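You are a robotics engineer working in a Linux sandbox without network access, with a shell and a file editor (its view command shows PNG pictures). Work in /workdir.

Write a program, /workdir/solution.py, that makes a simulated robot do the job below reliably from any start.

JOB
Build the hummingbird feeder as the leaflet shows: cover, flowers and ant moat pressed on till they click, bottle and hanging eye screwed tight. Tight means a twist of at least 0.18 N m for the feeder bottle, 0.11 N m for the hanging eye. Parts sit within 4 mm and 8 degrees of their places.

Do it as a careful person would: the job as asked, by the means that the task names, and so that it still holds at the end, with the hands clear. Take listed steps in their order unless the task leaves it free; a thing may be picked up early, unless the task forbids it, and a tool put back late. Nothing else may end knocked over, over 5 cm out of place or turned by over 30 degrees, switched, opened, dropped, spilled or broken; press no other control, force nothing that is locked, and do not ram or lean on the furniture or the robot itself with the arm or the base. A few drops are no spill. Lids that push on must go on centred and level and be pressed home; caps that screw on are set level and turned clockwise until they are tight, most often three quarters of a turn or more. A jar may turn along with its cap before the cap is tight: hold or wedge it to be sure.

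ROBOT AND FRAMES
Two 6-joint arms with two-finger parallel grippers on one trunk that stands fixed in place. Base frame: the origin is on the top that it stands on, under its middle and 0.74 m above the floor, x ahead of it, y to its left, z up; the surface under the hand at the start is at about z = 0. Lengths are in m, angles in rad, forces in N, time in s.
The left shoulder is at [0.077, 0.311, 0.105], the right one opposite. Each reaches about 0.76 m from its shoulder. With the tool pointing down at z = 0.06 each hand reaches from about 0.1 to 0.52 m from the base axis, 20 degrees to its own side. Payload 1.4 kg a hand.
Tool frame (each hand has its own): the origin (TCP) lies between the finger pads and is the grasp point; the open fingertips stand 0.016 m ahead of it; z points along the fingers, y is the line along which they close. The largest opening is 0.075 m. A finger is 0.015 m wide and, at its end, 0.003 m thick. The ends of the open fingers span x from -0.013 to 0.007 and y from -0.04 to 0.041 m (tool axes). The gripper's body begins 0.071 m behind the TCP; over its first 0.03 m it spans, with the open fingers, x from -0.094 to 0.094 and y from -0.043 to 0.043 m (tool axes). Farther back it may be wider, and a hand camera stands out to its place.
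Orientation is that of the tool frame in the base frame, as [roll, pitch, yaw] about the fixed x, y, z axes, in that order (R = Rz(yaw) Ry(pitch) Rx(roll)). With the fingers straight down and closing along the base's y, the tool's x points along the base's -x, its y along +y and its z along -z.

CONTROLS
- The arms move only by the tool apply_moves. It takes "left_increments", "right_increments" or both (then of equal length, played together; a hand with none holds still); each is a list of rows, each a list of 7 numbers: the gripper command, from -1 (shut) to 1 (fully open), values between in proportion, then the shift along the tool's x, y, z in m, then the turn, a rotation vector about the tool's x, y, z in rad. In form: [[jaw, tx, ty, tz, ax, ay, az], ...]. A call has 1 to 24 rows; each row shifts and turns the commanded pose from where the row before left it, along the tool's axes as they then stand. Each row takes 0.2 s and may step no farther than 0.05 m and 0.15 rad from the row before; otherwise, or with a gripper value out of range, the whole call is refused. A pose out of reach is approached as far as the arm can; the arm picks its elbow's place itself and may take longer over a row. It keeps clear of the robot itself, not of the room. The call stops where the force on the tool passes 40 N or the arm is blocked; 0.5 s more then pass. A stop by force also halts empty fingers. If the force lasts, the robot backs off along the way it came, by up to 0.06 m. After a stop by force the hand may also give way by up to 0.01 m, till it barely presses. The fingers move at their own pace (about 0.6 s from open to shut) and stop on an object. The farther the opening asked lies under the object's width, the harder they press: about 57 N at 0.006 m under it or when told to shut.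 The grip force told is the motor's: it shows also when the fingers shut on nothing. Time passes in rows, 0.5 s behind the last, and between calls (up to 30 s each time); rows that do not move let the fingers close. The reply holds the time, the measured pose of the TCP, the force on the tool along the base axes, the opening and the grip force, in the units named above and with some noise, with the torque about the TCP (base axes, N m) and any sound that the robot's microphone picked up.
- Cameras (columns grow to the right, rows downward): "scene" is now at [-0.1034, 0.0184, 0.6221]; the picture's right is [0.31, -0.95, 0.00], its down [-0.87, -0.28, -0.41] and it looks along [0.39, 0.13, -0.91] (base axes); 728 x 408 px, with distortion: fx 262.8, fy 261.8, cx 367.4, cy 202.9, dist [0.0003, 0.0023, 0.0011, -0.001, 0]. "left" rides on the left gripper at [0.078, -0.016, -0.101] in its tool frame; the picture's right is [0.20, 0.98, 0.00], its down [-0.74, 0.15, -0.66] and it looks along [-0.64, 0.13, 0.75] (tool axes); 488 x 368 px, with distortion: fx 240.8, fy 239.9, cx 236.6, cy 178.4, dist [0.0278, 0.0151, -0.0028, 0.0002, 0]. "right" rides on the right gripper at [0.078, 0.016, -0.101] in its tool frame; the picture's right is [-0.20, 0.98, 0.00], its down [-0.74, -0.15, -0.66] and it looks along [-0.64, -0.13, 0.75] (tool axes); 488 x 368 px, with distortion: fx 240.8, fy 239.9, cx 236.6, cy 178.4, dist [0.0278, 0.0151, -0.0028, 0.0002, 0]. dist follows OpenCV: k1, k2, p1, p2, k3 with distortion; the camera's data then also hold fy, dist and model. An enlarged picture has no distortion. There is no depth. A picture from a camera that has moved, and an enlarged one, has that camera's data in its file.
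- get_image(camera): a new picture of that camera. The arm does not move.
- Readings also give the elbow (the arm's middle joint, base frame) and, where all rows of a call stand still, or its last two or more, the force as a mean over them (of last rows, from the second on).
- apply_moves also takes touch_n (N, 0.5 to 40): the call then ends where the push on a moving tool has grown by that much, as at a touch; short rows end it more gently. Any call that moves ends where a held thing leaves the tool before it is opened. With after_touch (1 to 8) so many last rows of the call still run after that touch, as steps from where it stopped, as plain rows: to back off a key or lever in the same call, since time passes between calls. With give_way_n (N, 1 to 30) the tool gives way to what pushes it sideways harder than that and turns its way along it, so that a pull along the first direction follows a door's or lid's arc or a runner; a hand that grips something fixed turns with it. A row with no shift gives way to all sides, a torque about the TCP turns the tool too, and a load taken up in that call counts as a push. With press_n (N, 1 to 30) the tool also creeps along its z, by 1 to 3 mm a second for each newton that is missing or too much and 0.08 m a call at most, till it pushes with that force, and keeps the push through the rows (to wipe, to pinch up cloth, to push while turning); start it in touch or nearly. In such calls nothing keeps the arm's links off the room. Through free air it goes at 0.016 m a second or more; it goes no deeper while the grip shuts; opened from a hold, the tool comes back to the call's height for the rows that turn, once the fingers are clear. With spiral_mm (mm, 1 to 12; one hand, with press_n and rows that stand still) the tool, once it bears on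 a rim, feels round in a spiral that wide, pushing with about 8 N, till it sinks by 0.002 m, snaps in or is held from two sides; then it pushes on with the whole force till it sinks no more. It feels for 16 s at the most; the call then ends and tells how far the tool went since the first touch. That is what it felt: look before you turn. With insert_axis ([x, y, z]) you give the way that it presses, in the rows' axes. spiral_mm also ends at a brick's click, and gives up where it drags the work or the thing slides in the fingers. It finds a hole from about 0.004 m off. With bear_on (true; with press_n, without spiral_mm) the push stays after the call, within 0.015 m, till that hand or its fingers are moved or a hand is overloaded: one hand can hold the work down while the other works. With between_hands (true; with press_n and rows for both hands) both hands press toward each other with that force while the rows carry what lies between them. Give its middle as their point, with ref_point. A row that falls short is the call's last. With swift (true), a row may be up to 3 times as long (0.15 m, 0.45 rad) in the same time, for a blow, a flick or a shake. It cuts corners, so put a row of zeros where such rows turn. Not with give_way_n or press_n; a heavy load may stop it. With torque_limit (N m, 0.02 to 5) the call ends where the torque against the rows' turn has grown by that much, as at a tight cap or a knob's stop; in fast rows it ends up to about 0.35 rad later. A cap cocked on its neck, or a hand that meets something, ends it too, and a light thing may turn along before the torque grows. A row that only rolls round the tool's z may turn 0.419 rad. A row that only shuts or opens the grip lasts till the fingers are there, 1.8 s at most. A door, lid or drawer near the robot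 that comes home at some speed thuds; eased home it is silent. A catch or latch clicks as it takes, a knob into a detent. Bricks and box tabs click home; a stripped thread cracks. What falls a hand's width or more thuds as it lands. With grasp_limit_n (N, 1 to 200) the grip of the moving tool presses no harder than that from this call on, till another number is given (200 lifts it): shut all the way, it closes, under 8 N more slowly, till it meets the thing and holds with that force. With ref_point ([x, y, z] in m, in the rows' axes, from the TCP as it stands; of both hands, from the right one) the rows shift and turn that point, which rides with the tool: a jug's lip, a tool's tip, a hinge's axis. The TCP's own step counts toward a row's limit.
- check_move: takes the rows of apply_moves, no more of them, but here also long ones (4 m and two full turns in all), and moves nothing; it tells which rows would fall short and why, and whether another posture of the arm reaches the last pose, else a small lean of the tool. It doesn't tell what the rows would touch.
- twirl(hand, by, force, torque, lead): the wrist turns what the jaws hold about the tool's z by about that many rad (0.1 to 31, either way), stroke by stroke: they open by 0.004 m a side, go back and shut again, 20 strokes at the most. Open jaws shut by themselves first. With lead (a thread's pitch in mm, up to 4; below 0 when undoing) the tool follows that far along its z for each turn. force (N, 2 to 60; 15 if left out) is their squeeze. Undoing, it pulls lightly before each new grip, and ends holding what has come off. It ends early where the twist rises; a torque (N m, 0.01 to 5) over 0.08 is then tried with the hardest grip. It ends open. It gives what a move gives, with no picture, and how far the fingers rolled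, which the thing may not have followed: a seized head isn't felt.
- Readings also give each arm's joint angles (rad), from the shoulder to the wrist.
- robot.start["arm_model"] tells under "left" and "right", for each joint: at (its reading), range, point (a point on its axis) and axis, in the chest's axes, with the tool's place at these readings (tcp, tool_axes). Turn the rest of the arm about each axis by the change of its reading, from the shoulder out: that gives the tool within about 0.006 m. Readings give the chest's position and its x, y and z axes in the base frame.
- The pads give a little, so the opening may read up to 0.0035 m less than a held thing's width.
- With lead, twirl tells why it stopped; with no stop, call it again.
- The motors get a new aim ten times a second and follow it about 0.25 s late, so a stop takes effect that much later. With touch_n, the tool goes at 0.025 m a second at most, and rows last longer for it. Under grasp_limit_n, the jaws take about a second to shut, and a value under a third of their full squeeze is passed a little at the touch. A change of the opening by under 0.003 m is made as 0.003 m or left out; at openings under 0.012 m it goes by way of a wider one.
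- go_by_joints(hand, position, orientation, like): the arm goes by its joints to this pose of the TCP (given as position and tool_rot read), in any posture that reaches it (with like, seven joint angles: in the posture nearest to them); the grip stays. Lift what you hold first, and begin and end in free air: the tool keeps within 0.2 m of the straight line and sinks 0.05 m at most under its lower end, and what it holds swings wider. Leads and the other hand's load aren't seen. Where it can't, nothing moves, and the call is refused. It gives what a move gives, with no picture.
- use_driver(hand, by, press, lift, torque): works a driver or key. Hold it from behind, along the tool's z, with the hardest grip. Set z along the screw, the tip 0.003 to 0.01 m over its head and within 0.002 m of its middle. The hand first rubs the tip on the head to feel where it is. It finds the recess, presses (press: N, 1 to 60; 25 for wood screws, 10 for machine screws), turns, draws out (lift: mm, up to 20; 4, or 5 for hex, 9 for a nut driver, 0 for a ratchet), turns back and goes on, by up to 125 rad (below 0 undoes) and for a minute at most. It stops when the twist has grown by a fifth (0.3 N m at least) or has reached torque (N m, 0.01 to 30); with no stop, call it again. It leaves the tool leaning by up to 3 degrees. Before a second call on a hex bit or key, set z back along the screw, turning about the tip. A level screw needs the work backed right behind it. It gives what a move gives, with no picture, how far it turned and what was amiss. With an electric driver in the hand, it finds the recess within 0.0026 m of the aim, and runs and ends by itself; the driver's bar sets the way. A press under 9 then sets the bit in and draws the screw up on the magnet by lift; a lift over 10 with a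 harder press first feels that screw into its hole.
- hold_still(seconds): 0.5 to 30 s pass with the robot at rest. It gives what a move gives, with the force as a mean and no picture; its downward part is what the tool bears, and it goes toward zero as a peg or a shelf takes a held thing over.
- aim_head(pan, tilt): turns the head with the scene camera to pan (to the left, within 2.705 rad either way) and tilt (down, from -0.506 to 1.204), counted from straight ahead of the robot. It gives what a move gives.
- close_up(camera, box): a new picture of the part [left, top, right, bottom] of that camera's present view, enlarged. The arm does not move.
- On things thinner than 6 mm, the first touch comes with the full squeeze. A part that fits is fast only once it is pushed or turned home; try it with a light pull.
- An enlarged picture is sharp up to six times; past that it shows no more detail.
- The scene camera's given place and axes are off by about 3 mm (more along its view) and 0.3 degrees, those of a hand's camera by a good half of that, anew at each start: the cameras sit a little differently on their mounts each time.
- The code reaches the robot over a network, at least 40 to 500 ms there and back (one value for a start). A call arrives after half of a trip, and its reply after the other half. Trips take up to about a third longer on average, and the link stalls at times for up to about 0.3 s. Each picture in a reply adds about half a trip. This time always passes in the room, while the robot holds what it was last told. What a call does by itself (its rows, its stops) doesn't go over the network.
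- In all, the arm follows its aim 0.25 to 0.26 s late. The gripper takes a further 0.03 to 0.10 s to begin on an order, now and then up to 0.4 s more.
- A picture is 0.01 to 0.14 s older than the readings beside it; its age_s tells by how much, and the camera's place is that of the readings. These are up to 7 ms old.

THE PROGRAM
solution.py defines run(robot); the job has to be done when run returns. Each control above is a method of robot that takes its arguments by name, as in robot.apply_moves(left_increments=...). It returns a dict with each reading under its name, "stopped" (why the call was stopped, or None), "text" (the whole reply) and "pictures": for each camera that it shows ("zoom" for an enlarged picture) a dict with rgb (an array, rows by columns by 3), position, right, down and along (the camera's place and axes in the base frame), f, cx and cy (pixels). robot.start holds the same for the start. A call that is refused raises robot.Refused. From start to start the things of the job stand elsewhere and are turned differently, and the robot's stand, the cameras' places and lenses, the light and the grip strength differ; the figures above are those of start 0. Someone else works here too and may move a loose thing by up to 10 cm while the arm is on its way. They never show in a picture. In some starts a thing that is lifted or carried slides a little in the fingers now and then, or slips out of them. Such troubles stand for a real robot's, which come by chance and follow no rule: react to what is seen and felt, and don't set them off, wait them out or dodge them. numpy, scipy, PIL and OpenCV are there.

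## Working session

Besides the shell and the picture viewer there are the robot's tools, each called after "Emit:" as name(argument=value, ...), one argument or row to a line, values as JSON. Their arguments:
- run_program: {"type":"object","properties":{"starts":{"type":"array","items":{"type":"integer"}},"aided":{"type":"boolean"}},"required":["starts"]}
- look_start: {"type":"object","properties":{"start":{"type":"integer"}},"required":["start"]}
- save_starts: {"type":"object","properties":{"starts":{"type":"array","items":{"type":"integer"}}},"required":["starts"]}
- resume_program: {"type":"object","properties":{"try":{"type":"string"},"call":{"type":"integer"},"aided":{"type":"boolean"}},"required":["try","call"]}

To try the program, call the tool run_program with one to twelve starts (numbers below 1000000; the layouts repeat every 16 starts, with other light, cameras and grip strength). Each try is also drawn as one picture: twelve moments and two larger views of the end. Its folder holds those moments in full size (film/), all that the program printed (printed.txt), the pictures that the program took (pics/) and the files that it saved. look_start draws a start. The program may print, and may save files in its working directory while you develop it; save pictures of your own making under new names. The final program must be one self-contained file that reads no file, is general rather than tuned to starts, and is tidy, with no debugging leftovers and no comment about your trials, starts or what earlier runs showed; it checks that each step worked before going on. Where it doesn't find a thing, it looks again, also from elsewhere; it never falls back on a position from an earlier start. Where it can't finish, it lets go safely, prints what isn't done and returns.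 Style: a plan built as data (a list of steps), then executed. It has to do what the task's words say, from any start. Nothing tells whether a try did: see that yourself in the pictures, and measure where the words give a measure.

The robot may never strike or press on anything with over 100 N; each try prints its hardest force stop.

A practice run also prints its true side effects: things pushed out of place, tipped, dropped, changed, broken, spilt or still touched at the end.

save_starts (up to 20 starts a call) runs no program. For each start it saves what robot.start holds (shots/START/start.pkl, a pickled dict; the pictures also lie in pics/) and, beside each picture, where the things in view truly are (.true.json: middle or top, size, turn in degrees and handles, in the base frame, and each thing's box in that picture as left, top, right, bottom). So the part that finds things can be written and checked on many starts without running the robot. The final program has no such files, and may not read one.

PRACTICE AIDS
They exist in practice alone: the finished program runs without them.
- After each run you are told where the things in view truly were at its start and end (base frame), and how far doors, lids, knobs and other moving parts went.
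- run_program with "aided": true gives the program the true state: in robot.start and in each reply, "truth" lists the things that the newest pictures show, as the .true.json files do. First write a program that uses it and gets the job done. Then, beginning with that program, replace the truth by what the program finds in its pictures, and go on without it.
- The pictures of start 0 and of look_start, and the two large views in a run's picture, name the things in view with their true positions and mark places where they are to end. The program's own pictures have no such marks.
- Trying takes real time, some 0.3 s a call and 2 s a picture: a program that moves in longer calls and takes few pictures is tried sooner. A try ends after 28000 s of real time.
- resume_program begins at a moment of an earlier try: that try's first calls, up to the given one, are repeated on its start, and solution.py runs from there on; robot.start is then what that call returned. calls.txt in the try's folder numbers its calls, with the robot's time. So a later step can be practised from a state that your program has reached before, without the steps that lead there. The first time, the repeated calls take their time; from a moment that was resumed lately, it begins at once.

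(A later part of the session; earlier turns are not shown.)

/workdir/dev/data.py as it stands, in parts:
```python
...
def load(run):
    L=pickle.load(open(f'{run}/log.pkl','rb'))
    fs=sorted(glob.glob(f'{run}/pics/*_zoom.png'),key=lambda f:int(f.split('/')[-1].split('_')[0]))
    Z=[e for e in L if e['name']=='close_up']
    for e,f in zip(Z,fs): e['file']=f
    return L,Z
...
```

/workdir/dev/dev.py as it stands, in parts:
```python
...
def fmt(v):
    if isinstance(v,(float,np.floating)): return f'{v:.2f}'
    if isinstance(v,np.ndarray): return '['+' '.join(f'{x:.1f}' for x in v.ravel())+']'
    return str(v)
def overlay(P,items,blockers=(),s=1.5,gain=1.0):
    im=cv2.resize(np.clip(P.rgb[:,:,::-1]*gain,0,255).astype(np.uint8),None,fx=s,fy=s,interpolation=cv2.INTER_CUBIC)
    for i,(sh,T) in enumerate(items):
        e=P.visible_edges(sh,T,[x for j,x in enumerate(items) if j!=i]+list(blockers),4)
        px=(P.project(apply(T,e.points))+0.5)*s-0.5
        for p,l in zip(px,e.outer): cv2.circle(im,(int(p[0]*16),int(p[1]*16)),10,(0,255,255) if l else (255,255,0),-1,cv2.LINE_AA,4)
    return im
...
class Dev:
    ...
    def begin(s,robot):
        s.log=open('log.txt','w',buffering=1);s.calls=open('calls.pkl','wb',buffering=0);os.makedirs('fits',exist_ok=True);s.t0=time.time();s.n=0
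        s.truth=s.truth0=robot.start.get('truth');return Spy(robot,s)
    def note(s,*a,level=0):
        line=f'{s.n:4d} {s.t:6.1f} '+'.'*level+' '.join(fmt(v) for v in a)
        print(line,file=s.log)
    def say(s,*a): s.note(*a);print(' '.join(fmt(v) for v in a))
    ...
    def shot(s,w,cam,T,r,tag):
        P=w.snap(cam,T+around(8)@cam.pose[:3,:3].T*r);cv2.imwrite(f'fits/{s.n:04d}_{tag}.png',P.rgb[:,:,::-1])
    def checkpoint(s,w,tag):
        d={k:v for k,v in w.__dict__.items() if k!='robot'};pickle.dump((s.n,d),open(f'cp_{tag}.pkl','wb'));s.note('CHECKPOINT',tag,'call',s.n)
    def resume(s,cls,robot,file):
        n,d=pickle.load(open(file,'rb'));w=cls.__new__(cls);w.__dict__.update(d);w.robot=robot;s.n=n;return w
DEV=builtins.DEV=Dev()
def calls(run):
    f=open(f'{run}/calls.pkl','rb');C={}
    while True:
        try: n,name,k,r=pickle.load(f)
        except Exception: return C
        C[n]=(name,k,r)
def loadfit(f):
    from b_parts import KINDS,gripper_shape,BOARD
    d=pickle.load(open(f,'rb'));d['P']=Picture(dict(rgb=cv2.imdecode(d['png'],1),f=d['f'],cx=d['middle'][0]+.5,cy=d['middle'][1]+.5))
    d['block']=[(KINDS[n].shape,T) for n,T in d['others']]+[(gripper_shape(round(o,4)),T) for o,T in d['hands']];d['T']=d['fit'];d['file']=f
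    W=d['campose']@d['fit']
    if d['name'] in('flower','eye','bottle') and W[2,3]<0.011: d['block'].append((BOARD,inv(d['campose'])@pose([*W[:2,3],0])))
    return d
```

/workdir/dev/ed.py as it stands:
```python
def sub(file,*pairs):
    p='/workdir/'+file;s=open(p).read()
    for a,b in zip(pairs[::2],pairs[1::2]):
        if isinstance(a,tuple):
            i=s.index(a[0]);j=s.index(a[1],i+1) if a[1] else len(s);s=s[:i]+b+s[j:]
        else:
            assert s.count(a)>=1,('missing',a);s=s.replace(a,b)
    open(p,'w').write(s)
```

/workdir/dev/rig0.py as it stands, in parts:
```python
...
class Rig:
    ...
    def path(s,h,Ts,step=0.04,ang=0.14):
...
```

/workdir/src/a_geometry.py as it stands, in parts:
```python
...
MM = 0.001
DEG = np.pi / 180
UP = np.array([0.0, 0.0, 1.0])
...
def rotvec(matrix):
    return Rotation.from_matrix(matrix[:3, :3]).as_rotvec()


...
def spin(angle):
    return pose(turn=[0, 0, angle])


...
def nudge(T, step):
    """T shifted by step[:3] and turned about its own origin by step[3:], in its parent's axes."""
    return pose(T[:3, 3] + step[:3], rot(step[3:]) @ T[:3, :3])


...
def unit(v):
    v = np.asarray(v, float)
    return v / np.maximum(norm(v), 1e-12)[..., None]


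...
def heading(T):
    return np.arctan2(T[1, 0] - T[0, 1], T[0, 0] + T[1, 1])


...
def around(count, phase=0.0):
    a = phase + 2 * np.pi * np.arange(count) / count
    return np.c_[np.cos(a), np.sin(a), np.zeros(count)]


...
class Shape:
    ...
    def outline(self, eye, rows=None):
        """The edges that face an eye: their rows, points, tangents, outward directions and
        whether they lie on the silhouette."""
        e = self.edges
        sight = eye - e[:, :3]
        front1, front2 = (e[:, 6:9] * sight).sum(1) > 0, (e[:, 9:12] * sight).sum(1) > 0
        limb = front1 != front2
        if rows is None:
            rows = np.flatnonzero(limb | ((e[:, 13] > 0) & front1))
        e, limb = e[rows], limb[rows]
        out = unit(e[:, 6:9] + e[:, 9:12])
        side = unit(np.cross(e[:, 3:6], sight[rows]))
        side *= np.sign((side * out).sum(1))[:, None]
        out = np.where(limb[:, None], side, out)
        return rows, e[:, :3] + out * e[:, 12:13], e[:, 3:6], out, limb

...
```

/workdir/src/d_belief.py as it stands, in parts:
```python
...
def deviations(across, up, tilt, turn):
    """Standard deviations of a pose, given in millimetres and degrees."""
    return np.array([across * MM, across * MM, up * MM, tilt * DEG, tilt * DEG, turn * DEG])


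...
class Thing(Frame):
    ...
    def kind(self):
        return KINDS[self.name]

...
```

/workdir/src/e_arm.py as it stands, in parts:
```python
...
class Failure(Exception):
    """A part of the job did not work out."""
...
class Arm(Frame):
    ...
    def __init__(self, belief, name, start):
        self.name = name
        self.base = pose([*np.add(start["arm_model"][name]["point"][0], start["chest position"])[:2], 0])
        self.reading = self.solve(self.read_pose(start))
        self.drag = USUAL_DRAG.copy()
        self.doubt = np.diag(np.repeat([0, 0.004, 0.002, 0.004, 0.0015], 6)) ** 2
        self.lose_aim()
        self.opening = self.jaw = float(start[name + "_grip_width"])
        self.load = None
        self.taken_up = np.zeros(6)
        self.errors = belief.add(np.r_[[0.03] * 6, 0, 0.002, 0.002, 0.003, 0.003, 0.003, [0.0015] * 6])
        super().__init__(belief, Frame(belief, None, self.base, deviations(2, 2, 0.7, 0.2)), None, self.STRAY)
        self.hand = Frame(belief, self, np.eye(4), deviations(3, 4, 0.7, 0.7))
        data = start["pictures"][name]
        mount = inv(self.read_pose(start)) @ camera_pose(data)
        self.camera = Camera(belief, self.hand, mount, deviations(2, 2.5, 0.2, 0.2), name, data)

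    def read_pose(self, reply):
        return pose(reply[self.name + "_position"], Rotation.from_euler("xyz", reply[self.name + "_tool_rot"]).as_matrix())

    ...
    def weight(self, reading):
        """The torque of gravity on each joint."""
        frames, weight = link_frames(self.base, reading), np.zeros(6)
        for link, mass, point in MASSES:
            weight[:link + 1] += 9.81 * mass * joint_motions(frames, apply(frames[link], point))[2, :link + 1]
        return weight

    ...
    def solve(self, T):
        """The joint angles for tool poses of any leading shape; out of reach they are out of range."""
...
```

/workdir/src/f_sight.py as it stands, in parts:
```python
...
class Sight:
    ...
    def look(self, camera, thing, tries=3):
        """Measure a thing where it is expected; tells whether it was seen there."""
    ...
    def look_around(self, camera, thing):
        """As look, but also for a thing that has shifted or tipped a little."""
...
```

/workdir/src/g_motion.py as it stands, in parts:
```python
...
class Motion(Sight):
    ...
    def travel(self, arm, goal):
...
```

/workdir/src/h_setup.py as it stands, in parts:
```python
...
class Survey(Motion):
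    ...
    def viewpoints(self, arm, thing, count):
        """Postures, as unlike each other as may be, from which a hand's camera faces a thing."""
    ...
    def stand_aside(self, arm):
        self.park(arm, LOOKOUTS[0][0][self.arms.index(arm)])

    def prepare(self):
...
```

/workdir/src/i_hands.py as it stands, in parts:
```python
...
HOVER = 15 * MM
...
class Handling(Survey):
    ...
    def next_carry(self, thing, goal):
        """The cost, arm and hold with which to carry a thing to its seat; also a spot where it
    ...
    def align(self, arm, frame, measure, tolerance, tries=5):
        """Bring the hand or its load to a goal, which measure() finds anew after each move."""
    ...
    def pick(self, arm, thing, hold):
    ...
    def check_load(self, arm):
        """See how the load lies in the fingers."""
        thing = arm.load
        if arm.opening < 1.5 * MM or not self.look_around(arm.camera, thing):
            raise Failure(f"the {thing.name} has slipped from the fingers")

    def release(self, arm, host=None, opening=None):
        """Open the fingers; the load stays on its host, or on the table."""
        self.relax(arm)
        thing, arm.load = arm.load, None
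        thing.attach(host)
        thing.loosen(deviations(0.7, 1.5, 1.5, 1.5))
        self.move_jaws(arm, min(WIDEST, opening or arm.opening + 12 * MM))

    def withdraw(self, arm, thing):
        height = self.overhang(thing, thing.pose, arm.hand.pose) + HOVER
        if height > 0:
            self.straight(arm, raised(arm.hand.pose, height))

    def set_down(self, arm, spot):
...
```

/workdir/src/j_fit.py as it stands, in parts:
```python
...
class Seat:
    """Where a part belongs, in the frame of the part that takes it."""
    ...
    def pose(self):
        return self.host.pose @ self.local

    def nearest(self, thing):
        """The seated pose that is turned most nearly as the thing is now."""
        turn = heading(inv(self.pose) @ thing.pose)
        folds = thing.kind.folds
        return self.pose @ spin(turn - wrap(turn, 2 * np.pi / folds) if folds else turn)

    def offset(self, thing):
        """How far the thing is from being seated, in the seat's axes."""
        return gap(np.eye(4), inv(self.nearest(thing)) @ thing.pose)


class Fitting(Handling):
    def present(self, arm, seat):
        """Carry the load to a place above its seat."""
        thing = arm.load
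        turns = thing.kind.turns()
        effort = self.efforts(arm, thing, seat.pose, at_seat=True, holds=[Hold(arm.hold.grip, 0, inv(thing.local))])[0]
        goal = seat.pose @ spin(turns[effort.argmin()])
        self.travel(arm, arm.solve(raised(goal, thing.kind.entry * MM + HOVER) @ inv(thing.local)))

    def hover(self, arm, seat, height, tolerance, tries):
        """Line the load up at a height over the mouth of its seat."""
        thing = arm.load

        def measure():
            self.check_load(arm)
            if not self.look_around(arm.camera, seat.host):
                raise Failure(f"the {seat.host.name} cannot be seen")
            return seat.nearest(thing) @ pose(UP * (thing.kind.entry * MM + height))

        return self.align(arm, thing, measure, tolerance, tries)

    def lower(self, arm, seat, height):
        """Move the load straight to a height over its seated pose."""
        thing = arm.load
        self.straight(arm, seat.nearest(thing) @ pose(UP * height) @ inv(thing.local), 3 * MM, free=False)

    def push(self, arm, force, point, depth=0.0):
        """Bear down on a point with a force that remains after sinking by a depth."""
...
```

View /workdir/tmp/a.png

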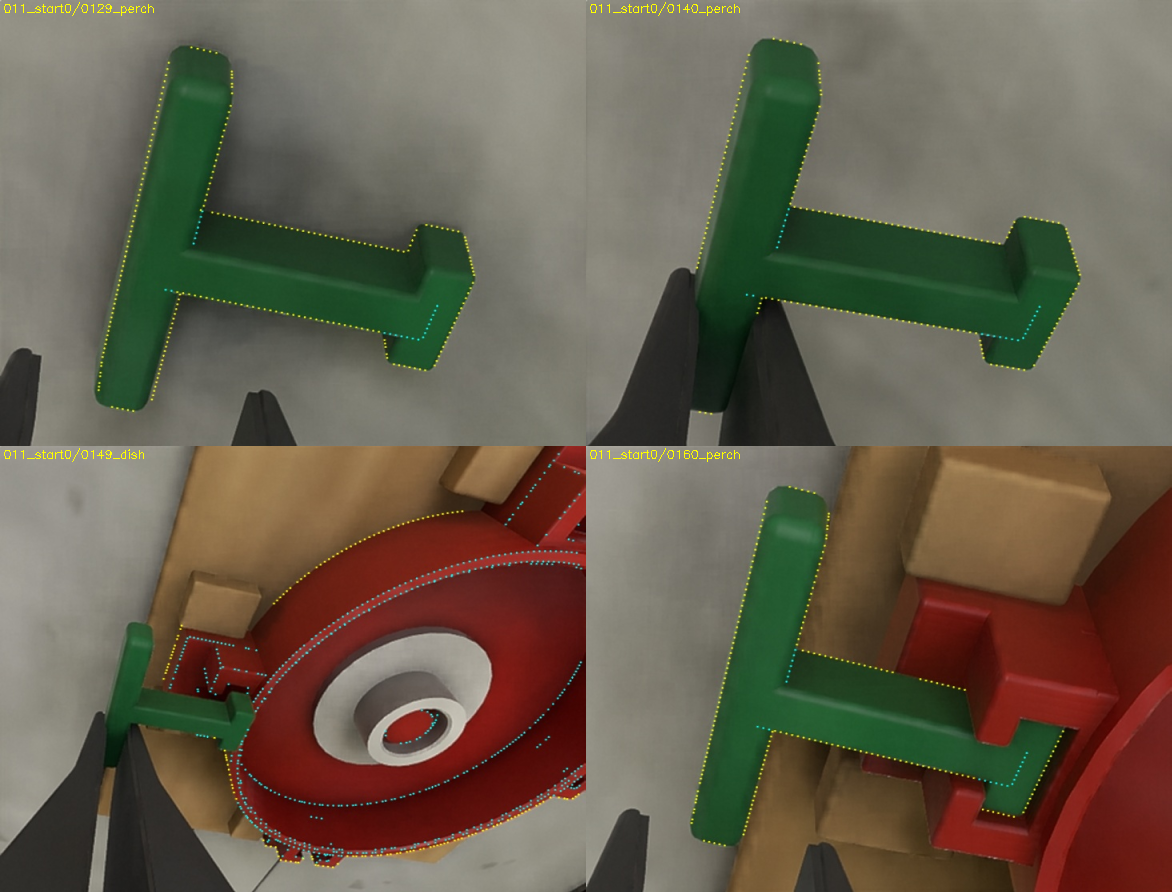

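```bash
cd /workdir && cat > solution.py <<'E'
import sys;sys.path.insert(0,'/workdir/dev')
from dev import *
from j_fit import *
def run(robot):
    w=DEV.resume(Fitting,DEV.begin(robot),'/workdir/runs/010_start0/cp_cal.pkl')
    Arm.STRAY=deviations(2,2,1,1)
    for arm in w.arms:
        for thing in w.all('dish')+w.all('cover'):
            for posture in w.viewpoints(arm,thing,16):
                w.travel(arm,posture);w.look(arm.camera,thing,tries=12)
        w.stand_aside(arm)
E
```

```text
(no output)
```

Emit:
resume_program(
  try="010_start0",
  call=96,
)

```text
start 0: the program ran to its end; ended at 467 s after 140 calls; force stops 0; side effects: none; picture: runs/012_start0/film.png
truly, at the start (base frame, m): float valve middle [0.293, 0.004, 0.009], turned -90.0 degrees; perch middle [0.4, -0.011, 0.005], turned 173.0 degrees; perch middle [0.342, -0.076, 0.005], turned 175.0 degrees; perch middle [0.416, -0.151, 0.005], turned -162.0 degrees; perch middle [0.321, -0.217, 0.005], turned 159.0 degrees; sealing ring middle [0.371, 0.363, 0.023], turned -96.0 degrees; feeder cover middle [0.187, -0.142, 0.014], turned -113.0 degrees; flower port middle [0.312, 0.512, 0.016], turned -96.0 degrees; flower port middle [0.306, 0.457, 0.016], turned -96.0 degrees; flower port middle [0.3, 0.403, 0.016], turned -96.0 degrees; flower port middle [0.294, 0.348, 0.016], turned -96.0 degrees; feeder bottle middle [0.384, 0.477, 0.059], turned -96.0 degrees; ant moat middle [0.287, -0.311, 0.017], turned -99.0 degrees; hanging eye middle [0.378, 0.422, 0.026], turned -96.0 degrees; parts board middle [0.349, 0.433, 0.011], turned -96.0 degrees; feeder dish middle [0.288, 0.15, 0.02], turned -90.0 degrees
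truly, at the end (base frame, m): float valve middle [0.293, 0.004, 0.009], turned -90.0 degrees; perch middle [0.4, -0.011, 0.005], turned 173.0 degrees; perch middle [0.342, -0.076, 0.005], turned 175.0 degrees; perch middle [0.416, -0.151, 0.005], turned -162.0 degrees; perch middle [0.321, -0.217, 0.005], turned 159.0 degrees; sealing ring middle [0.371, 0.363, 0.023], turned -96.0 degrees; feeder cover middle [0.187, -0.142, 0.014], turned -113.0 degrees; flower port middle [0.312, 0.512, 0.016], turned -96.0 degrees; flower port middle [0.306, 0.457, 0.016], turned -96.0 degrees; flower port middle [0.3, 0.403, 0.016], turned -96.0 degrees; flower port middle [0.294, 0.348, 0.016], turned -96.0 degrees; feeder bottle middle [0.384, 0.477, 0.059], turned -96.0 degrees; ant moat middle [0.287, -0.311, 0.017], turned -99.0 degrees; hanging eye middle [0.378, 0.422, 0.026], turned -96.0 degrees
```

```bash
cd /workdir && cat > tmp/em.py <<'E'
import sys;sys.path.insert(0,'/workdir/dev')
from dev import *
from j_fit import *
import glob,e_arm
np.set_printoptions(precision=1,suppress=True,linewidth=170)
w=DEV.resume(Fitting,None,'runs/010_start0/cp_cal.pkl')
D={'left':[],'right':[]}
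for run in ('runs/010_start0','runs/012_start0'):
    C=calls(run)
    for f in sorted(glob.glob(run+'/fits/*.pkl')):
        d=loadfit(f)
        if d['cam']=='scene':continue
        n=int(f.split('/')[-1][:4]);m=max(k for k in C if k<=n and 'left_position' in C[k][2]);r=C[m][2]
        arm=w.arms[d['cam']=='right'];q=arm.solve(arm.read_pose(r))
        ft=d['P'].fit(KINDS[d['name']].shape,d['fit'],np.diag(deviations(5,5,3,3)**2),d['block'])
        if ft.support>0.65: D[d['cam']].append((q,d['name'],ft.pose,np.array(r[d['cam']+'_joint angles'])))
pickle.dump(D,open('tmp/em0.pkl','wb'));print({k:len(v) for k,v in D.items()})
E
cat > tmp/em2.py <<'E'
import sys;sys.path.insert(0,'/workdir/dev')
from dev import *
from j_fit import *
np.set_printoptions(precision=1,suppress=True,linewidth=170)
w=DEV.resume(Fitting,None,'runs/010_start0/cp_cal.pkl')
D=pickle.load(open('tmp/em0.pkl','rb'))
TR={'dish':pose([.288,.15,.006])@spin(heading(w.all('dish')[0].pose)),'cover':pose([.187,-.142,0])@spin(67*DEG)}
PR=dict(off=[.04]*6,sag=[1e-6,.002,.002,.005,.005,.005],base=deviations(2,2,.7,.2),cam=deviations(4,5,.7,.7),dish=deviations(.3,.1,.03,.2),cover=deviations(.3,.1,.03,.3),
 gain=[.02]*6,s1=[.02]*6,c1=[.02]*6,s2=[.01]*6,c2=[.01]*6,axr=[.01]*18,axt=[.002]*18,len=[.01]*6)
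def model(arm,q,p):
    g=lambda k,n=6:p.get(k,np.zeros(n))
    t=q+g('off')+g('sag')*arm.weight(q)+g('gain')*q+g('s1')*np.sin(q)+g('c1')*np.cos(q)+g('s2')*np.sin(2*q)+g('c2')*np.cos(2*q)
    T=nudge(arm.base,g('base'))
    for i in range(6): T=T@pose(LINKS[i]*(1+g('len')[i])+g('axt',18)[3*i:3*i+3],g('axr',18)[3*i:3*i+3])@pose(turn=JOINT_AXES[i]*t[i])
    return nudge_local(T@WRIST_TO_TCP@arm.camera.nominal,g('cam'))
def nudge_local(T,s):return T@pose(s[:3],s[3:])
def fit(h,keys,show=False):
    arm=w.arms[h=='right'];keys=['off','sag','base','cam','dish','cover']+keys;sd=np.concatenate([PR[k] for k in keys])
    W={tuple(d[0]):arm.__class__.weight(arm,d[0]) for d in D[h]};arm.weight=lambda q:W[tuple(q)]
    def un(x):
        x=x*sd;p={};i=0
        for k in keys:p[k]=x[i:i+len(PR[k])];i+=len(PR[k])
        return p
    def res(x):
        p=un(x);ic=inv(arm.camera.nominal)
        return np.array([gap(model(arm,q,p)@ic,nudge(TR[n],p[n])@inv(T)@ic) for q,n,T,_ in D[h]])
    s=least_squares(lambda x:np.r_[(res(x)/deviations(.5,.5,.15,.15)).ravel(),x],np.zeros(len(sd)),max_nfev=4)
    r=res(s.x);ev=s.cost+0.5*np.linalg.slogdet(s.jac.T@s.jac)[1]
    print(h,keys[6:],'rms',np.sqrt((r**2).mean(0))/deviations(1,1,.1,.1),'cost %.0f ev %.0f'%(s.cost,ev))
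    if show:
        for k,v in un(s.x).items():print('  ',k,v*1000)
    return r
if __name__=='__main__':
  for h in D:
    for k in ([],['gain'],['s1','c1'],['s2','c2'],['axr'],['axt'],['len'],['gain','axr'],['s1','c1','axr','axt']): fit(h,k,k==[])
E
export OMP_NUM_THREADS=1; python3 tmp/em.py; python3 tmp/em2.py
```

```text
{'left': 38, 'right': 38}
left [] rms [0.9 1.1 0.5 2.9 1.8 1.8] cost 306 ev 373
   off [ -4.6   4.5  -6.5  51.2 -44.3  -5.4]
   sag [ 0.  -0.3 -1.4 -7.5  0.4 -0.1]
   base [10.3 -0.2  0.1  3.7 -5.6 -0. ]
   cam [-0.  -0.1 -3.   1.4  2.1  1.4]
   dish [-0.2  0.2  0.   0.  -0.1  1.4]
   cover [-0.  -0.2 -0.  -0.1  0.1  2.5]
left ['gain'] rms [0.8 0.7 0.7 2.6 1.3 1.4] cost 228 ev 309
left ['s1', 'c1'] rms [0.8 0.7 0.6 2.5 1.2 1.4] cost 207 ev 297
left ['s2', 'c2'] rms [0.8 0.7 0.6 2.4 1.2 1.6] cost 207 ev 298
left ['axr'] rms [0.8 0.9 0.6 2.  1.2 1.5] cost 226 ev 306
left ['axt'] rms [0.6 0.5 0.3 1.4 1.5 1.7] cost 134 ev 212
left ['len'] rms [0.8 1.  0.4 2.3 1.9 1.8] cost 272 ev 342
left ['gain', 'axr'] rms [0.8 0.7 0.6 1.8 1.1 1.4] cost 184 ev 278
left ['s1', 'c1', 'axr', 'axt'] rms [0.5 0.5 0.3 0.7 0.8 1.1] cost 82 ev 193
right [] rms [1.3 0.8 0.8 2.  1.3 2. ] cost 315 ev 382
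   off [-31.4   7.4  -0.1  44.  -58.3  15.1]
   sag [ 0.  -0.5 -1.1 -7.2  1.2 -0. ]
   base [ 9.6 -3.4 -0.2 -8.4 -7.7 -0.2]
   cam [-0.9 -0.5  2.7 -0.5 -0.9  2.6]
   dish [ 0.1  0.1 -0.   0.1  0.1 -1.3]
   cover [-0.3  0.   0.  -0.  -0.1 -0.4]
right ['gain'] rms [1.1 0.8 0.8 1.9 1.2 1.9] cost 287 ev 369
right ['s1', 'c1'] rms [1.1 0.8 0.8 1.8 1.2 1.9] cost 271 ev 362
right ['s2', 'c2'] rms [1.  0.8 0.8 1.8 1.3 2. ] cost 269 ev 360
right ['axr'] rms [1.1 0.8 0.7 1.8 1.4 1.8] cost 264 ev 346
right ['axt'] rms [0.8 0.5 0.4 1.2 1.1 1.7] cost 142 ev 221
right ['len'] rms [1.2 0.9 0.7 1.6 1.4 2. ] cost 289 ev 360
right ['gain', 'axr'] rms [1.  0.8 0.7 1.8 1.3 1.7] cost 238 ev 334
right ['s1', 'c1', 'axr', 'axt'] rms [0.8 0.5 0.4 1.  0.9 1.5] cost 123 ev 236
```

```bash
cd /workdir && cat > tmp/em3.py <<'E'
from em2 import *
PR['axt']=[.01]*18
for h in D: fit(h,['axt'],True)
s=pickle.load(open('shots/0/start.pkl','rb'))
m=s['arm_model']['left']
for k,v in m.items():print(k,np.array(v).tolist())
E
export OMP_NUM_THREADS=1; PYTHONPATH=tmp python3 tmp/em3.py
```

```text
Traceback (most recent call last):
  File "/workdir/tmp/em3.py", line 1, in <module>
    from em2 import *
  File "/workdir/tmp/em2.py", line 2, in <module>
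    from dev import *
  File "/workdir/dev/dev.py", line 5, in <module>
    import numpy as np,cv2
ModuleNotFoundError: No module named 'cv2'
```

```bash
cd /workdir && export OMP_NUM_THREADS=1; python3 tmp/em3.py
```

```text
left ['axt'] rms [0.6 0.4 0.3 0.9 1.1 1.8] cost 107 ev 201
   off [-11.4   6.6  12.8  33.5 -41.3 -12.1]
   sag [ -0.   -0.7  -1.5  -9.7 -12.4  -1.4]
   base [  0.6  -0.   -0.   -0.1 -13.8  -0.1]
   cam [-0.  -0.9 -1.9 -0.2  3.5  1.7]
   dish [ 0.  -0.   0.   0.4 -0.3  1.5]
   cover [-0.1  0.  -0.  -0.5  0.4  3. ]
   axt [15.1 -1.1 -1.1 -1.4 -0.1 -1.1 -1.5 -0.1 -0.4 -5.1 -0.1  0.3 -0.2 -0.1 -0.4 -0.2  0.1 -2.3]
right ['axt'] rms [0.8 0.5 0.3 1.  0.9 1.6] cost 116 ev 211
   off [-25.1   8.6  11.8  33.6 -66.2  23.3]
   sag [ 0.  -0.9 -1.7 -6.6 -9.6 -0.5]
   base [  0.6  -0.2  -0.1  -8.2 -20.3  -0.2]
   cam [-0.9  0.6  1.4 -1.7 -2.3  2.4]
   dish [-0.1 -0.   0.   0.3  0.2 -1.6]
   cover [ 0.   0.  -0.  -0.3 -0.1 -1.2]
   axt [14.5 -3.9 -1.8 -0.8  0.1 -1.8 -0.8  0.1 -0.7 -5.4  0.1  0.5 -0.5  0.1 -1.3 -0.5 -0.3  1.8]
at [-0.58695, 0.12392, 0.0, 1.74481, 1.28439, 1.57935, -0.56409]
range [[-2.58309, 3.01942], [-1.53589, 2.05949], [0.0, 0.0], [0.03491, 3.05433], [-1.53589, 1.53589], [0.03491, 3.10669], [-2.05949, 2.05949]]
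point [[0.06, 0.3, -0.0409], [0.0767, 0.3111, 0.0], [0.0767, 0.3111, 0.0], [0.1038, 0.3291, 0.262], [0.3135, 0.4686, 0.2474], [0.3457, 0.49, 0.173], [0.3123, 0.4681, 0.1381]]
axis [[0.0, 0.0, -1.0], [-0.5538, 0.8327, 0.0], [0.0, 0.0, 0.0], [-0.5538, 0.8327, 0.0], [-0.5538, 0.8327, 0.0], [0.8326, 0.5537, -0.0115], [0.0143, -0.0007, 0.9999]]
slides [False, False, False, False, False, False, False]
tcp [0.2664, 0.4672, 0.0078]
tool_axes [[-0.9996, -0.0227, 0.0143], [-0.0226, 0.9997, 0.001], [-0.0143, 0.0007, -0.9999]]
```

```bash
cd /workdir && grep -h calibrated runs/009_*/log.txt runs/010_*/log.txt | cut -c12-260
```

```text
 calibrated right [-38.1 3.7 3.3 44.1 -60.3 17.4 0.0 1.1 0.9 2.8 -0.1 -0.0 1.3 0.8 -0.3 0.4 -0.4 0.1] [6.8 -4.1 -0.3 -7.0 -9.4 -0.5] [0.1 0.2 -0.6 -2.7 6.3 2.8]
 calibrated left [-13.7 4.4 7.9 40.5 -43.7 -4.4 0.0 0.3 1.2 2.2 -0.8 0.0 1.3 -0.4 1.5 -0.2 -0.5 1.1] [8.6 -0.7 1.5 1.9 -5.3 -0.2] [0.3 0.1 -0.7 -0.6 5.6 -1.1]
 calibrated right [4.8 -5.0 11.2 -51.9 -6.8 -24.4 0.0 1.0 -0.1 1.1 1.3 0.0 1.9 -0.1 -0.1 -0.0 -0.9 0.3] [-6.5 -5.0 -1.6 -1.4 -14.6 0.1] [-0.3 -0.2 -4.3 -1.2 6.7 -3.9]
 calibrated left [5.3 0.6 -1.1 8.3 4.7 -10.6 0.0 0.5 0.5 1.8 1.0 0.0 0.5 0.0 0.4 0.9 1.3 -0.5] [2.4 -2.0 -0.5 3.2 -9.2 0.1] [0.2 0.4 -0.2 -1.7 6.8 -2.0]
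 calibrated right [-31.6 4.2 -1.2 42.5 -61.1 17.6 0.0 -0.7 -2.1 -4.0 0.6 0.0 1.0 -0.2 0.4 -0.1 -1.0 0.2] [10.5 -4.8 0.3 -10.9 -11.4 -0.4] [-0.2 0.4 -0.6 -2.5 5.9 2.7]
 calibrated left [-7.9 4.6 -0.2 48.7 -41.4 -3.8 0.0 -0.0 -1.6 -3.2 0.0 -0.0 1.4 0.0 0.9 -0.6 0.8 0.2] [9.7 0.0 0.1 3.1 -8.4 -0.1] [0.4 -0.1 -0.2 -1.0 6.4 -1.1]
 calibrated right [-6.3 -3.8 0.4 -14.6 -39.1 -6.1 0.0 -0.8 -0.9 -3.2 -0.8 -0.0 1.0 0.6 0.4 1.1 0.1 -0.7] [-0.5 -0.7 -0.7 -8.8 -11.2 -0.1] [0.2 -0.3 -2.2 2.1 5.8 -0.7]
 calibrated left [3.9 4.4 11.2 12.3 -10.6 7.2 0.0 -0.3 -1.1 -2.1 0.2 -0.0 2.3 0.3 0.0 0.9 1.5 0.1] [4.7 2.1 0.1 4.1 -11.8 0.1] [-0.1 0.2 -2.6 -0.7 6.6 0.9]
```

```bash
cd /workdir && cat > tmp/a.py <<'E'
import sys;sys.path.insert(0,'/workdir/dev')
from dev import *
from j_fit import *
for n in (129,131,133,135,137,140,148,160):
    d=loadfit(f'runs/011_start0/fits/{n:04d}_perch.pkl')
    ft=d['P'].fit(KINDS['perch'].shape,d['fit'],np.diag(deviations(5,5,5,5)**2),d['block'])
    W=d['campose']@ft.pose
    print(n,fmt(ft.support),fmt(W[:3,3]/MM),fmt(rotvec(spin(-heading(W))@W)/DEG),fmt(np.sqrt(np.diag(np.linalg.inv(ft.information)))/deviations(.1,.1,.1,.1)))
E
OMP_NUM_THREADS=1 python3 tmp/a.py
```

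```text
129 0.72 [414.4 -13.0 -0.5] [0.3 1.0 0.0] [0.2 0.4 1.1 2.2 1.1 0.9]
131 0.57 [414.7 -13.5 -0.9] [0.8 1.4 -0.0] [0.3 0.3 1.1 2.1 1.1 0.8]
133 0.61 [414.9 -13.7 -1.3] [0.5 1.2 0.0] [0.3 0.3 1.0 2.2 1.0 0.8]
135 0.62 [414.9 -13.6 -1.3] [0.0 1.3 0.0] [0.3 0.3 1.0 2.2 1.0 0.8]
137 0.62 [414.9 -13.9 -1.4] [0.2 1.4 -0.0] [0.2 0.3 1.0 2.2 1.0 0.8]
140 0.72 [415.4 -13.5 27.8] [-1.5 2.7 -0.0] [0.3 0.3 1.0 3.2 1.5 1.0]
148 0.67 [224.5 149.8 32.1] [-2.3 2.1 -0.0] [0.3 0.3 1.0 3.1 1.5 1.0]
160 0.91 [223.3 149.9 19.0] [-0.7 4.9 0.0] [0.2 0.4 1.2 2.2 1.1 0.9]
```

```bash
cd /workdir && cat > tmp/a.py <<'E'
import sys;sys.path.insert(0,'/workdir/dev')
from dev import *
from j_fit import *
ims=[]
for n in (133,):
    d=loadfit(f'runs/011_start0/fits/{n:04d}_perch.pkl')
    ims.append(overlay(d['P'],[(KINDS['perch'].shape,d['fit'])],d['block'],2.2,1.5))
cv2.imwrite('tmp/a.png',np.hstack(ims))
E
OMP_NUM_THREADS=1 python3 tmp/a.py
```

```text
(no output)
```

View /workdir/tmp/a.png

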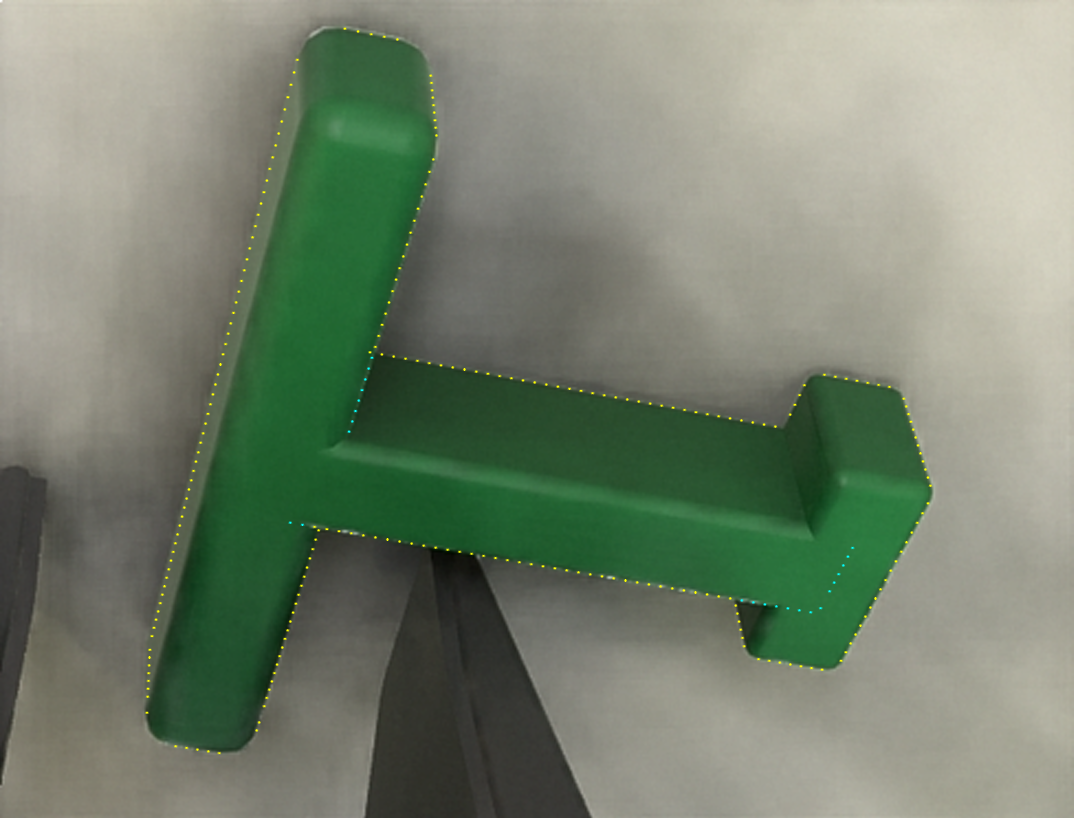

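```bash
cd /workdir && cat > tmp/e.py <<'E'
import sys;sys.path.insert(0,'/workdir/dev')
from ed import sub
sub('src/a_geometry.py',("        sight = eye - e[:, :3]\n","        e, limb = e[rows]"),'''        sight = unit(eye - e[:, :3])
        facing1, facing2 = (e[:, 6:9] * sight).sum(1), (e[:, 9:12] * sight).sum(1)
        limb = (facing1 > 0) != (facing2 > 0)
        if rows is None:
            mirrors = (np.maximum(facing1, facing2) < 0.22) & ((e[:, 6:9] * e[:, 9:12]).sum(1) < 0.5)
            rows = np.flatnonzero((limb | (e[:, 13] > 0) & (facing1 > 0)) & ~(mirrors & (e[:, 12] < 2 * MM)))
''','''whether they lie on the silhouette."""''','''whether they lie on the silhouette. A face seen at a grazing angle mirrors its
        surroundings, so its edges are left out."""''')
sub('src/e_arm.py','deviations(2, 2, 0.7, 0.2)','deviations(10, 3, 0.9, 0.2)')
sub('src/j_fit.py',('    def hover','    def lower'),'''    def measure(self, arm, seat):
        """Look at the load and its seat; returns the load's offset from being seated."""
        self.check_load(arm)
        if not self.look_around(arm.camera, seat.host):
            raise Failure(f"the {seat.host.name} cannot be seen")
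        DEV.note("  offset", seat.offset(arm.load)[:3] / MM, seat.offset(arm.load)[3:] / DEG)  # DEV
        return seat.offset(arm.load)

    def hover(self, arm, seat, height, tolerance, tries):
        """Line the load up at a height over the mouth of its seat."""
        thing = arm.load

        def goal():
            self.measure(arm, seat)
            return seat.nearest(thing) @ pose(UP * (thing.kind.entry * MM + height))

        return self.align(arm, thing, goal, tolerance, tries)

    def enter(self, arm, seat):
        """Bring the load into the mouth of its seat."""
        mouth = arm.load.kind.entry * MM
        self.hover(arm, seat, HOVER, deviations(2, 8, 1, 2), 2)
        for attempt in range(8):
            self.lower(arm, seat, mouth + 2 * MM)
            self.hover(arm, seat, 2.5 * MM, deviations(0.4, 1.5, 0.8, 1.2), 5)
            self.lower(arm, seat, mouth - 5 * MM)
            if self.measure(arm, seat)[2] < mouth - 2 * MM:
                return
        raise Failure(f"the {arm.load.name} did not enter its seat")

''')
E
python3 tmp/e.py
cat > solution.py <<'E'
import sys;sys.path.insert(0,'/workdir/dev')
from dev import *
from j_fit import *
Z=lambda z,x=0:pose([x*MM,0,z*MM])
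def run(robot):
    w=Fitting(DEV.begin(robot));w.prepare();DEV.checkpoint(w,'cal')
    dish=w.all('dish')[0]
    for name,seat in [('valve',Seat(dish,Z(4)))]+[('perch',Seat(dish,spin(k*np.pi/2)@Z(11.8,62.7))) for k in range(4)]+[('cover',Seat(dish,Z(21)))]:
        t=min([t for t in w.all(name) if not t.fitted],key=lambda t:w.next_carry(t,seat.pose)[0])
        while 1:
            c,arm,h,spot=w.next_carry(t,seat.pose);DEV.say(name,c,arm.name,h.slant,spot is not None)
            w.pick(arm,t,h)
            if spot is None:break
            w.set_down(arm,spot)
        w.present(arm,seat)
        if name=='cover':
            w.hover(arm,seat,HOVER,deviations(2,8,1,2),2);DEV.checkpoint(w,'overcover');return
        w.enter(arm,seat)
        w.lower(arm,seat,-2*MM)
        w.measure(arm,seat)
        w.release(arm,seat.host);w.withdraw(arm,t)
        w.look(arm.camera,seat.host);w.look_around(arm.camera,t);o=seat.offset(t);DEV.say('off',o[:3]/MM,o[3:]/DEG);t.fitted=True
E
```

```text
(no output)
```

Emit:
run_program(
  starts=[0],
)

```text
start 0: the program ran to its end; ended at 462 s after 301 calls; force stops 0; side effects: bf cover is still touched; picture: runs/013_start0/film.png
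truly, at the start (base frame, m): float valve middle [0.293, 0.004, 0.009], turned -90.0 degrees; perch middle [0.4, -0.011, 0.005], turned 173.0 degrees; perch middle [0.342, -0.076, 0.005], turned 175.0 degrees; perch middle [0.416, -0.151, 0.005], turned -162.0 degrees; perch middle [0.321, -0.217, 0.005], turned 159.0 degrees; sealing ring middle [0.371, 0.363, 0.023], turned -96.0 degrees; feeder cover middle [0.187, -0.142, 0.014], turned -113.0 degrees; flower port middle [0.312, 0.512, 0.016], turned -96.0 degrees; flower port middle [0.306, 0.457, 0.016], turned -96.0 degrees; flower port middle [0.3, 0.403, 0.016], turned -96.0 degrees; flower port middle [0.294, 0.348, 0.016], turned -96.0 degrees; feeder bottle middle [0.384, 0.477, 0.059], turned -96.0 degrees; ant moat middle [0.287, -0.311, 0.017], turned -99.0 degrees; hanging eye middle [0.378, 0.422, 0.026], turned -96.0 degrees; parts board middle [0.349, 0.433, 0.011], turned -96.0 degrees; feeder dish middle [0.288, 0.15, 0.02], turned -90.0 degrees
truly, at the end (base frame, m): float valve middle [0.288, 0.15, 0.019], turned -61.0 degrees; perch middle [0.209, 0.15, 0.023], turned 180.0 degrees; perch middle [0.288, 0.071, 0.023], turned -90.0 degrees; perch middle [0.289, 0.229, 0.023], turned 90.0 degrees; sealing ring middle [0.371, 0.363, 0.023], turned -96.0 degrees; feeder cover middle [0.29, 0.15, 0.064], turned -90.0 degrees; flower port middle [0.312, 0.512, 0.016], turned -96.0 degrees; flower port middle [0.306, 0.457, 0.016], turned -96.0 degrees; flower port middle [0.3, 0.403, 0.016], turned -96.0 degrees; flower port middle [0.294, 0.348, 0.016], turned -96.0 degrees; feeder bottle middle [0.384, 0.477, 0.059], turned -96.0 degrees; ant moat middle [0.287, -0.311, 0.017], turned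 -99.0 degrees; hanging eye middle [0.378, 0.422, 0.026], turned -96.0 degrees; feeder dish middle [0.288, 0.15, 0.02], turned -90.0 degrees; leaflet middle [0.565, 0.195, 0.133], turned -89.0 degrees; parts board middle [0.349, 0.433, 0.011], turned -96.0 degrees
valve 0.96 left 0.10 False
off [0.3 0.3 0.1] [-0.2 -0.1 0.0]
perch 1.85 left 0.10 False
off [-0.6 -0.0 1.3] [-0.4 4.1 0.1]
perch 2.95 right 0.00 True
perch 0.97 left 0.00 False
off [-0.4 -0.2 1.8] [1.1 3.6 0.2]
perch 1.28 left 0.20 False
off [-0.5 0.4 1.7] [-0.6 4.2 0.1]
perch 1.46 right 0.10 False
off [-0.2 0.3 0.9] [-0.1 4.7 -0.1]
cover 1.17 left 0.20 False
```

```bash
cd /workdir && grep 'offset\|gripped\|calibrated\|CHECK\|!!' runs/013_start0/log.txt | cut -c1-200; grep '\.look' runs/013_start0/log.txt | awk '{k=$4" "$5; n[k]++; s[k]+=$7; u[k]+=$10; if(!(k in m)||$7<m[k])m[k]=$7; if($10>x[k])x[k]=$10} END{for(k in n)print k,n[k],s[k]/n[k],m[k],u[k]/n[k],x[k]}' | sort | grep -v scene
```

```text
  69   83.3 calibrated right [-26.6 4.7 3.9 45.1 -63.2 21.4 0.0 -1.0 -1.2 -2.7 0.0 -0.0 1.1 0.2 0.8 0.8 -0.1 0.4] [16.1 -6.3 -0.9 -8.1 -16.0 -0.4] [-0.1 0.1 -0.9 0.1 6.4 3.2]
  93  132.5 calibrated left [-14.6 2.1 6.6 47.6 -41.3 -9.0 0.0 -0.1 -0.7 -1.6 -0.9 0.0 1.6 -0.0 0.2 1.3 -0.7 -0.2] [17.5 -1.0 -1.3 4.4 -9.9 -0.2] [-0.1 0.1 -1.7 -2.2 7.7 -1.6]
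  96  146.2 CHECKPOINT cal call 96
 104  162.2 gripped valve 27.00 28
 109  170.1   offset [0.8 -0.6 30.9] [-0.5 -0.1 0.0]
 112  173.3   offset [0.8 -0.5 17.0] [0.0 0.0 0.0]
 115  176.0   offset [0.2 -0.0 17.1] [0.1 0.1 -0.0]
 118  178.8   offset [0.5 -0.5 9.3] [0.1 0.1 -0.0]
 121  181.6   offset [0.4 0.2 0.3] [0.3 0.1 -0.0]
 133  199.9 gripped perch 6.00 6.80
 139  212.0   offset [0.8 -0.0 27.8] [-0.3 -0.1 -0.2]
 142  215.1   offset [1.5 0.1 16.4] [0.1 -0.0 -0.0]
 145  218.0   offset [-0.1 -0.1 14.1] [-0.0 0.6 -0.9]
 148  220.5   offset [0.2 -0.3 8.2] [-0.1 0.2 -0.1]
 151  223.4   offset [0.2 -0.3 0.3] [0.0 0.2 -0.2]
 165  249.1 gripped perch 4.90 5.40
 185  295.2 gripped perch 6.00 6.80
 191  307.5   offset [0.6 -2.2 27.1] [-0.1 -0.1 0.3]
 194  310.4   offset [0.2 0.5 29.7] [0.1 -0.1 0.1]
 197  313.5   offset [-0.3 0.2 15.8] [0.2 0.1 -0.2]
 200  316.0   offset [-0.4 -0.2 10.1] [-0.1 -0.0 0.1]
 203  318.9   offset [0.0 -1.0 -0.2] [-0.1 0.4 0.5]
 220  342.4 gripped perch 6.00 6.80
 225  350.4   offset [-0.4 -1.3 27.9] [-0.1 0.4 0.5]
 228  353.5   offset [-0.6 1.4 15.4] [0.2 -0.1 0.1]
 231  355.8   offset [-0.1 1.0 15.3] [-0.1 -0.1 -0.6]
 234  358.7   offset [-0.6 -0.4 15.4] [-0.3 0.1 0.2]
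 237  361.6   offset [-0.1 -0.0 15.3] [-0.2 -0.0 0.2]
 240  364.5   offset [-0.4 0.1 8.3] [0.0 0.0 -0.2]
 243  367.6   offset [-0.4 0.6 0.1] [0.0 -0.1 0.2]
 255  391.5 gripped perch 6.00 6.80
 260  399.2   offset [-1.5 1.8 27.4] [-0.1 -0.1 0.3]
 263  402.4   offset [-1.4 0.1 16.1] [0.1 0.2 0.0]
 266  405.4   offset [-0.0 0.2 14.6] [0.2 -0.1 -0.0]
 269  408.4   offset [-0.4 0.2 8.7] [0.2 0.1 0.1]
 272  411.2   offset [0.3 0.3 -0.3] [0.3 0.0 -0.2]
 293  450.5 gripped cover 39.80 42
 298  458.5   offset [-0.9 -3.5 25.7] [-0.3 0.1 -0.1]
 301  461.3   offset [0.0 -1.6 22.7] [-0.0 -0.3 0.2]
 301  461.3 CHECKPOINT overcover call 301
left cover 11 0.846364 0.80 6.45455 29
left dish 32 0.755 0.58 4.25 31
left perch 34 0.869118 0.77 5.35294 88
left valve 10 0.895 0.84 0.7 3
right cover 4 0.87 0.83 3.5 5
right dish 8 0.78375 0.75 4.625 9
right perch 14 0.882857 0.81 6.07143 56
```

```bash
cd /workdir && cat > solution.py <<'E'
import sys;sys.path.insert(0,'/workdir/dev')
from dev import *
from j_fit import *
Z=lambda z,x=0:pose([x*MM,0,z*MM])
def run(robot):
    w=DEV.resume(Fitting,DEV.begin(robot),'/workdir/runs/013_start0/cp_overcover.pkl')
    dish=w.all('dish')[0];arm=w.arms[0];t=cover=arm.load;seat=Seat(dish,Z(21))
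    def trial():
        w.hover(arm,seat,HOVER,deviations(2,8,1,2),2)
        DEV.shot(w,arm.camera,t.pose[:3,3],0.04,'over');DEV.shot(w,w.scene,t.pose[:3,3],0.08,'over')
        w.lower(arm,seat,(t.kind.entry+3)*MM)
        w.hover(arm,seat,3*MM,deviations(.4,1.5,.8,1.2),5)
        w.lower(arm,seat,-1*MM);w.measure(arm,seat)
        for F in (4,8,12,16,20,25,30):
            w.push(arm,F,t.pose[:3,3]);DEV.note('push',F);w.measure(arm,seat)
        w.release(arm,seat.host);w.withdraw(arm,t)
        w.look(arm.camera,seat.host);w.look_around(arm.camera,t);o=seat.offset(t);DEV.say('off',o[:3]/MM,o[3:]/DEG);t.fitted=True
        DEV.checkpoint(w,t.name)
    trial()
    seat=Seat(cover,pose(around(4,np.pi/4)[0]*.042+UP*1.8*MM));t=w.all('flower')[0]
    c,arm,h,spot=w.next_carry(t,seat.pose);w.pick(arm,t,h);w.present(arm,seat)
    trial()
E
```

```text
(no output)
```

Emit:
resume_program(
  try="013_start0",
  call=301,
)

```text
start 0: the program ran to its end; ended at 568 s after 106 calls; force stops 0; side effects: none; picture: runs/014_start0/film.png
truly, at the start (base frame, m): float valve middle [0.293, 0.004, 0.009], turned -90.0 degrees; perch middle [0.4, -0.011, 0.005], turned 173.0 degrees; perch middle [0.342, -0.076, 0.005], turned 175.0 degrees; perch middle [0.416, -0.151, 0.005], turned -162.0 degrees; perch middle [0.321, -0.217, 0.005], turned 159.0 degrees; sealing ring middle [0.371, 0.363, 0.023], turned -96.0 degrees; feeder cover middle [0.187, -0.142, 0.014], turned -113.0 degrees; flower port middle [0.312, 0.512, 0.016], turned -96.0 degrees; flower port middle [0.306, 0.457, 0.016], turned -96.0 degrees; flower port middle [0.3, 0.403, 0.016], turned -96.0 degrees; flower port middle [0.294, 0.348, 0.016], turned -96.0 degrees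; feeder bottle middle [0.384, 0.477, 0.059], turned -96.0 degrees; ant moat middle [0.287, -0.311, 0.017], turned -99.0 degrees; hanging eye middle [0.378, 0.422, 0.026], turned -96.0 degrees; parts board middle [0.349, 0.433, 0.011], turned -96.0 degrees; feeder dish middle [0.288, 0.15, 0.02], turned -90.0 degrees
truly, at the end (base frame, m): float valve middle [0.288, 0.151, 0.019], turned -61.0 degrees; perch middle [0.209, 0.151, 0.023], turned 180.0 degrees; perch middle [0.288, 0.072, 0.023], turned -90.0 degrees; perch middle [0.288, 0.229, 0.023], turned 90.0 degrees; sealing ring middle [0.371, 0.363, 0.023], turned -96.0 degrees; feeder cover middle [0.288, 0.15, 0.042], turned -90.0 degrees; flower port middle [0.312, 0.512, 0.016], turned -96.0 degrees; flower port middle [0.306, 0.457, 0.016], turned -96.0 degrees; flower port middle [0.258, 0.18, 0.041], turned -60.0 degrees; flower port middle [0.294, 0.348, 0.016], turned -96.0 degrees; feeder bottle middle [0.384, 0.477, 0.059], turned -96.0 degrees; ant moat middle [0.287, -0.311, 0.017], turned -99.0 degrees; hanging eye middle [0.378, 0.422, 0.026], turned -96.0 degrees; feeder dish middle [0.288, 0.15, 0.02], turned -90.0 degrees; parts board middle [0.349, 0.433, 0.011], turned -96.0 degrees; leaflet middle [0.565, 0.195, 0.133], turned -89.0 degrees
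off [3.6 4.4 11.6] [4.1 -3.0 2.1]
off [0.5 1.3 3.5] [-0.0 -0.1 0.6]
```

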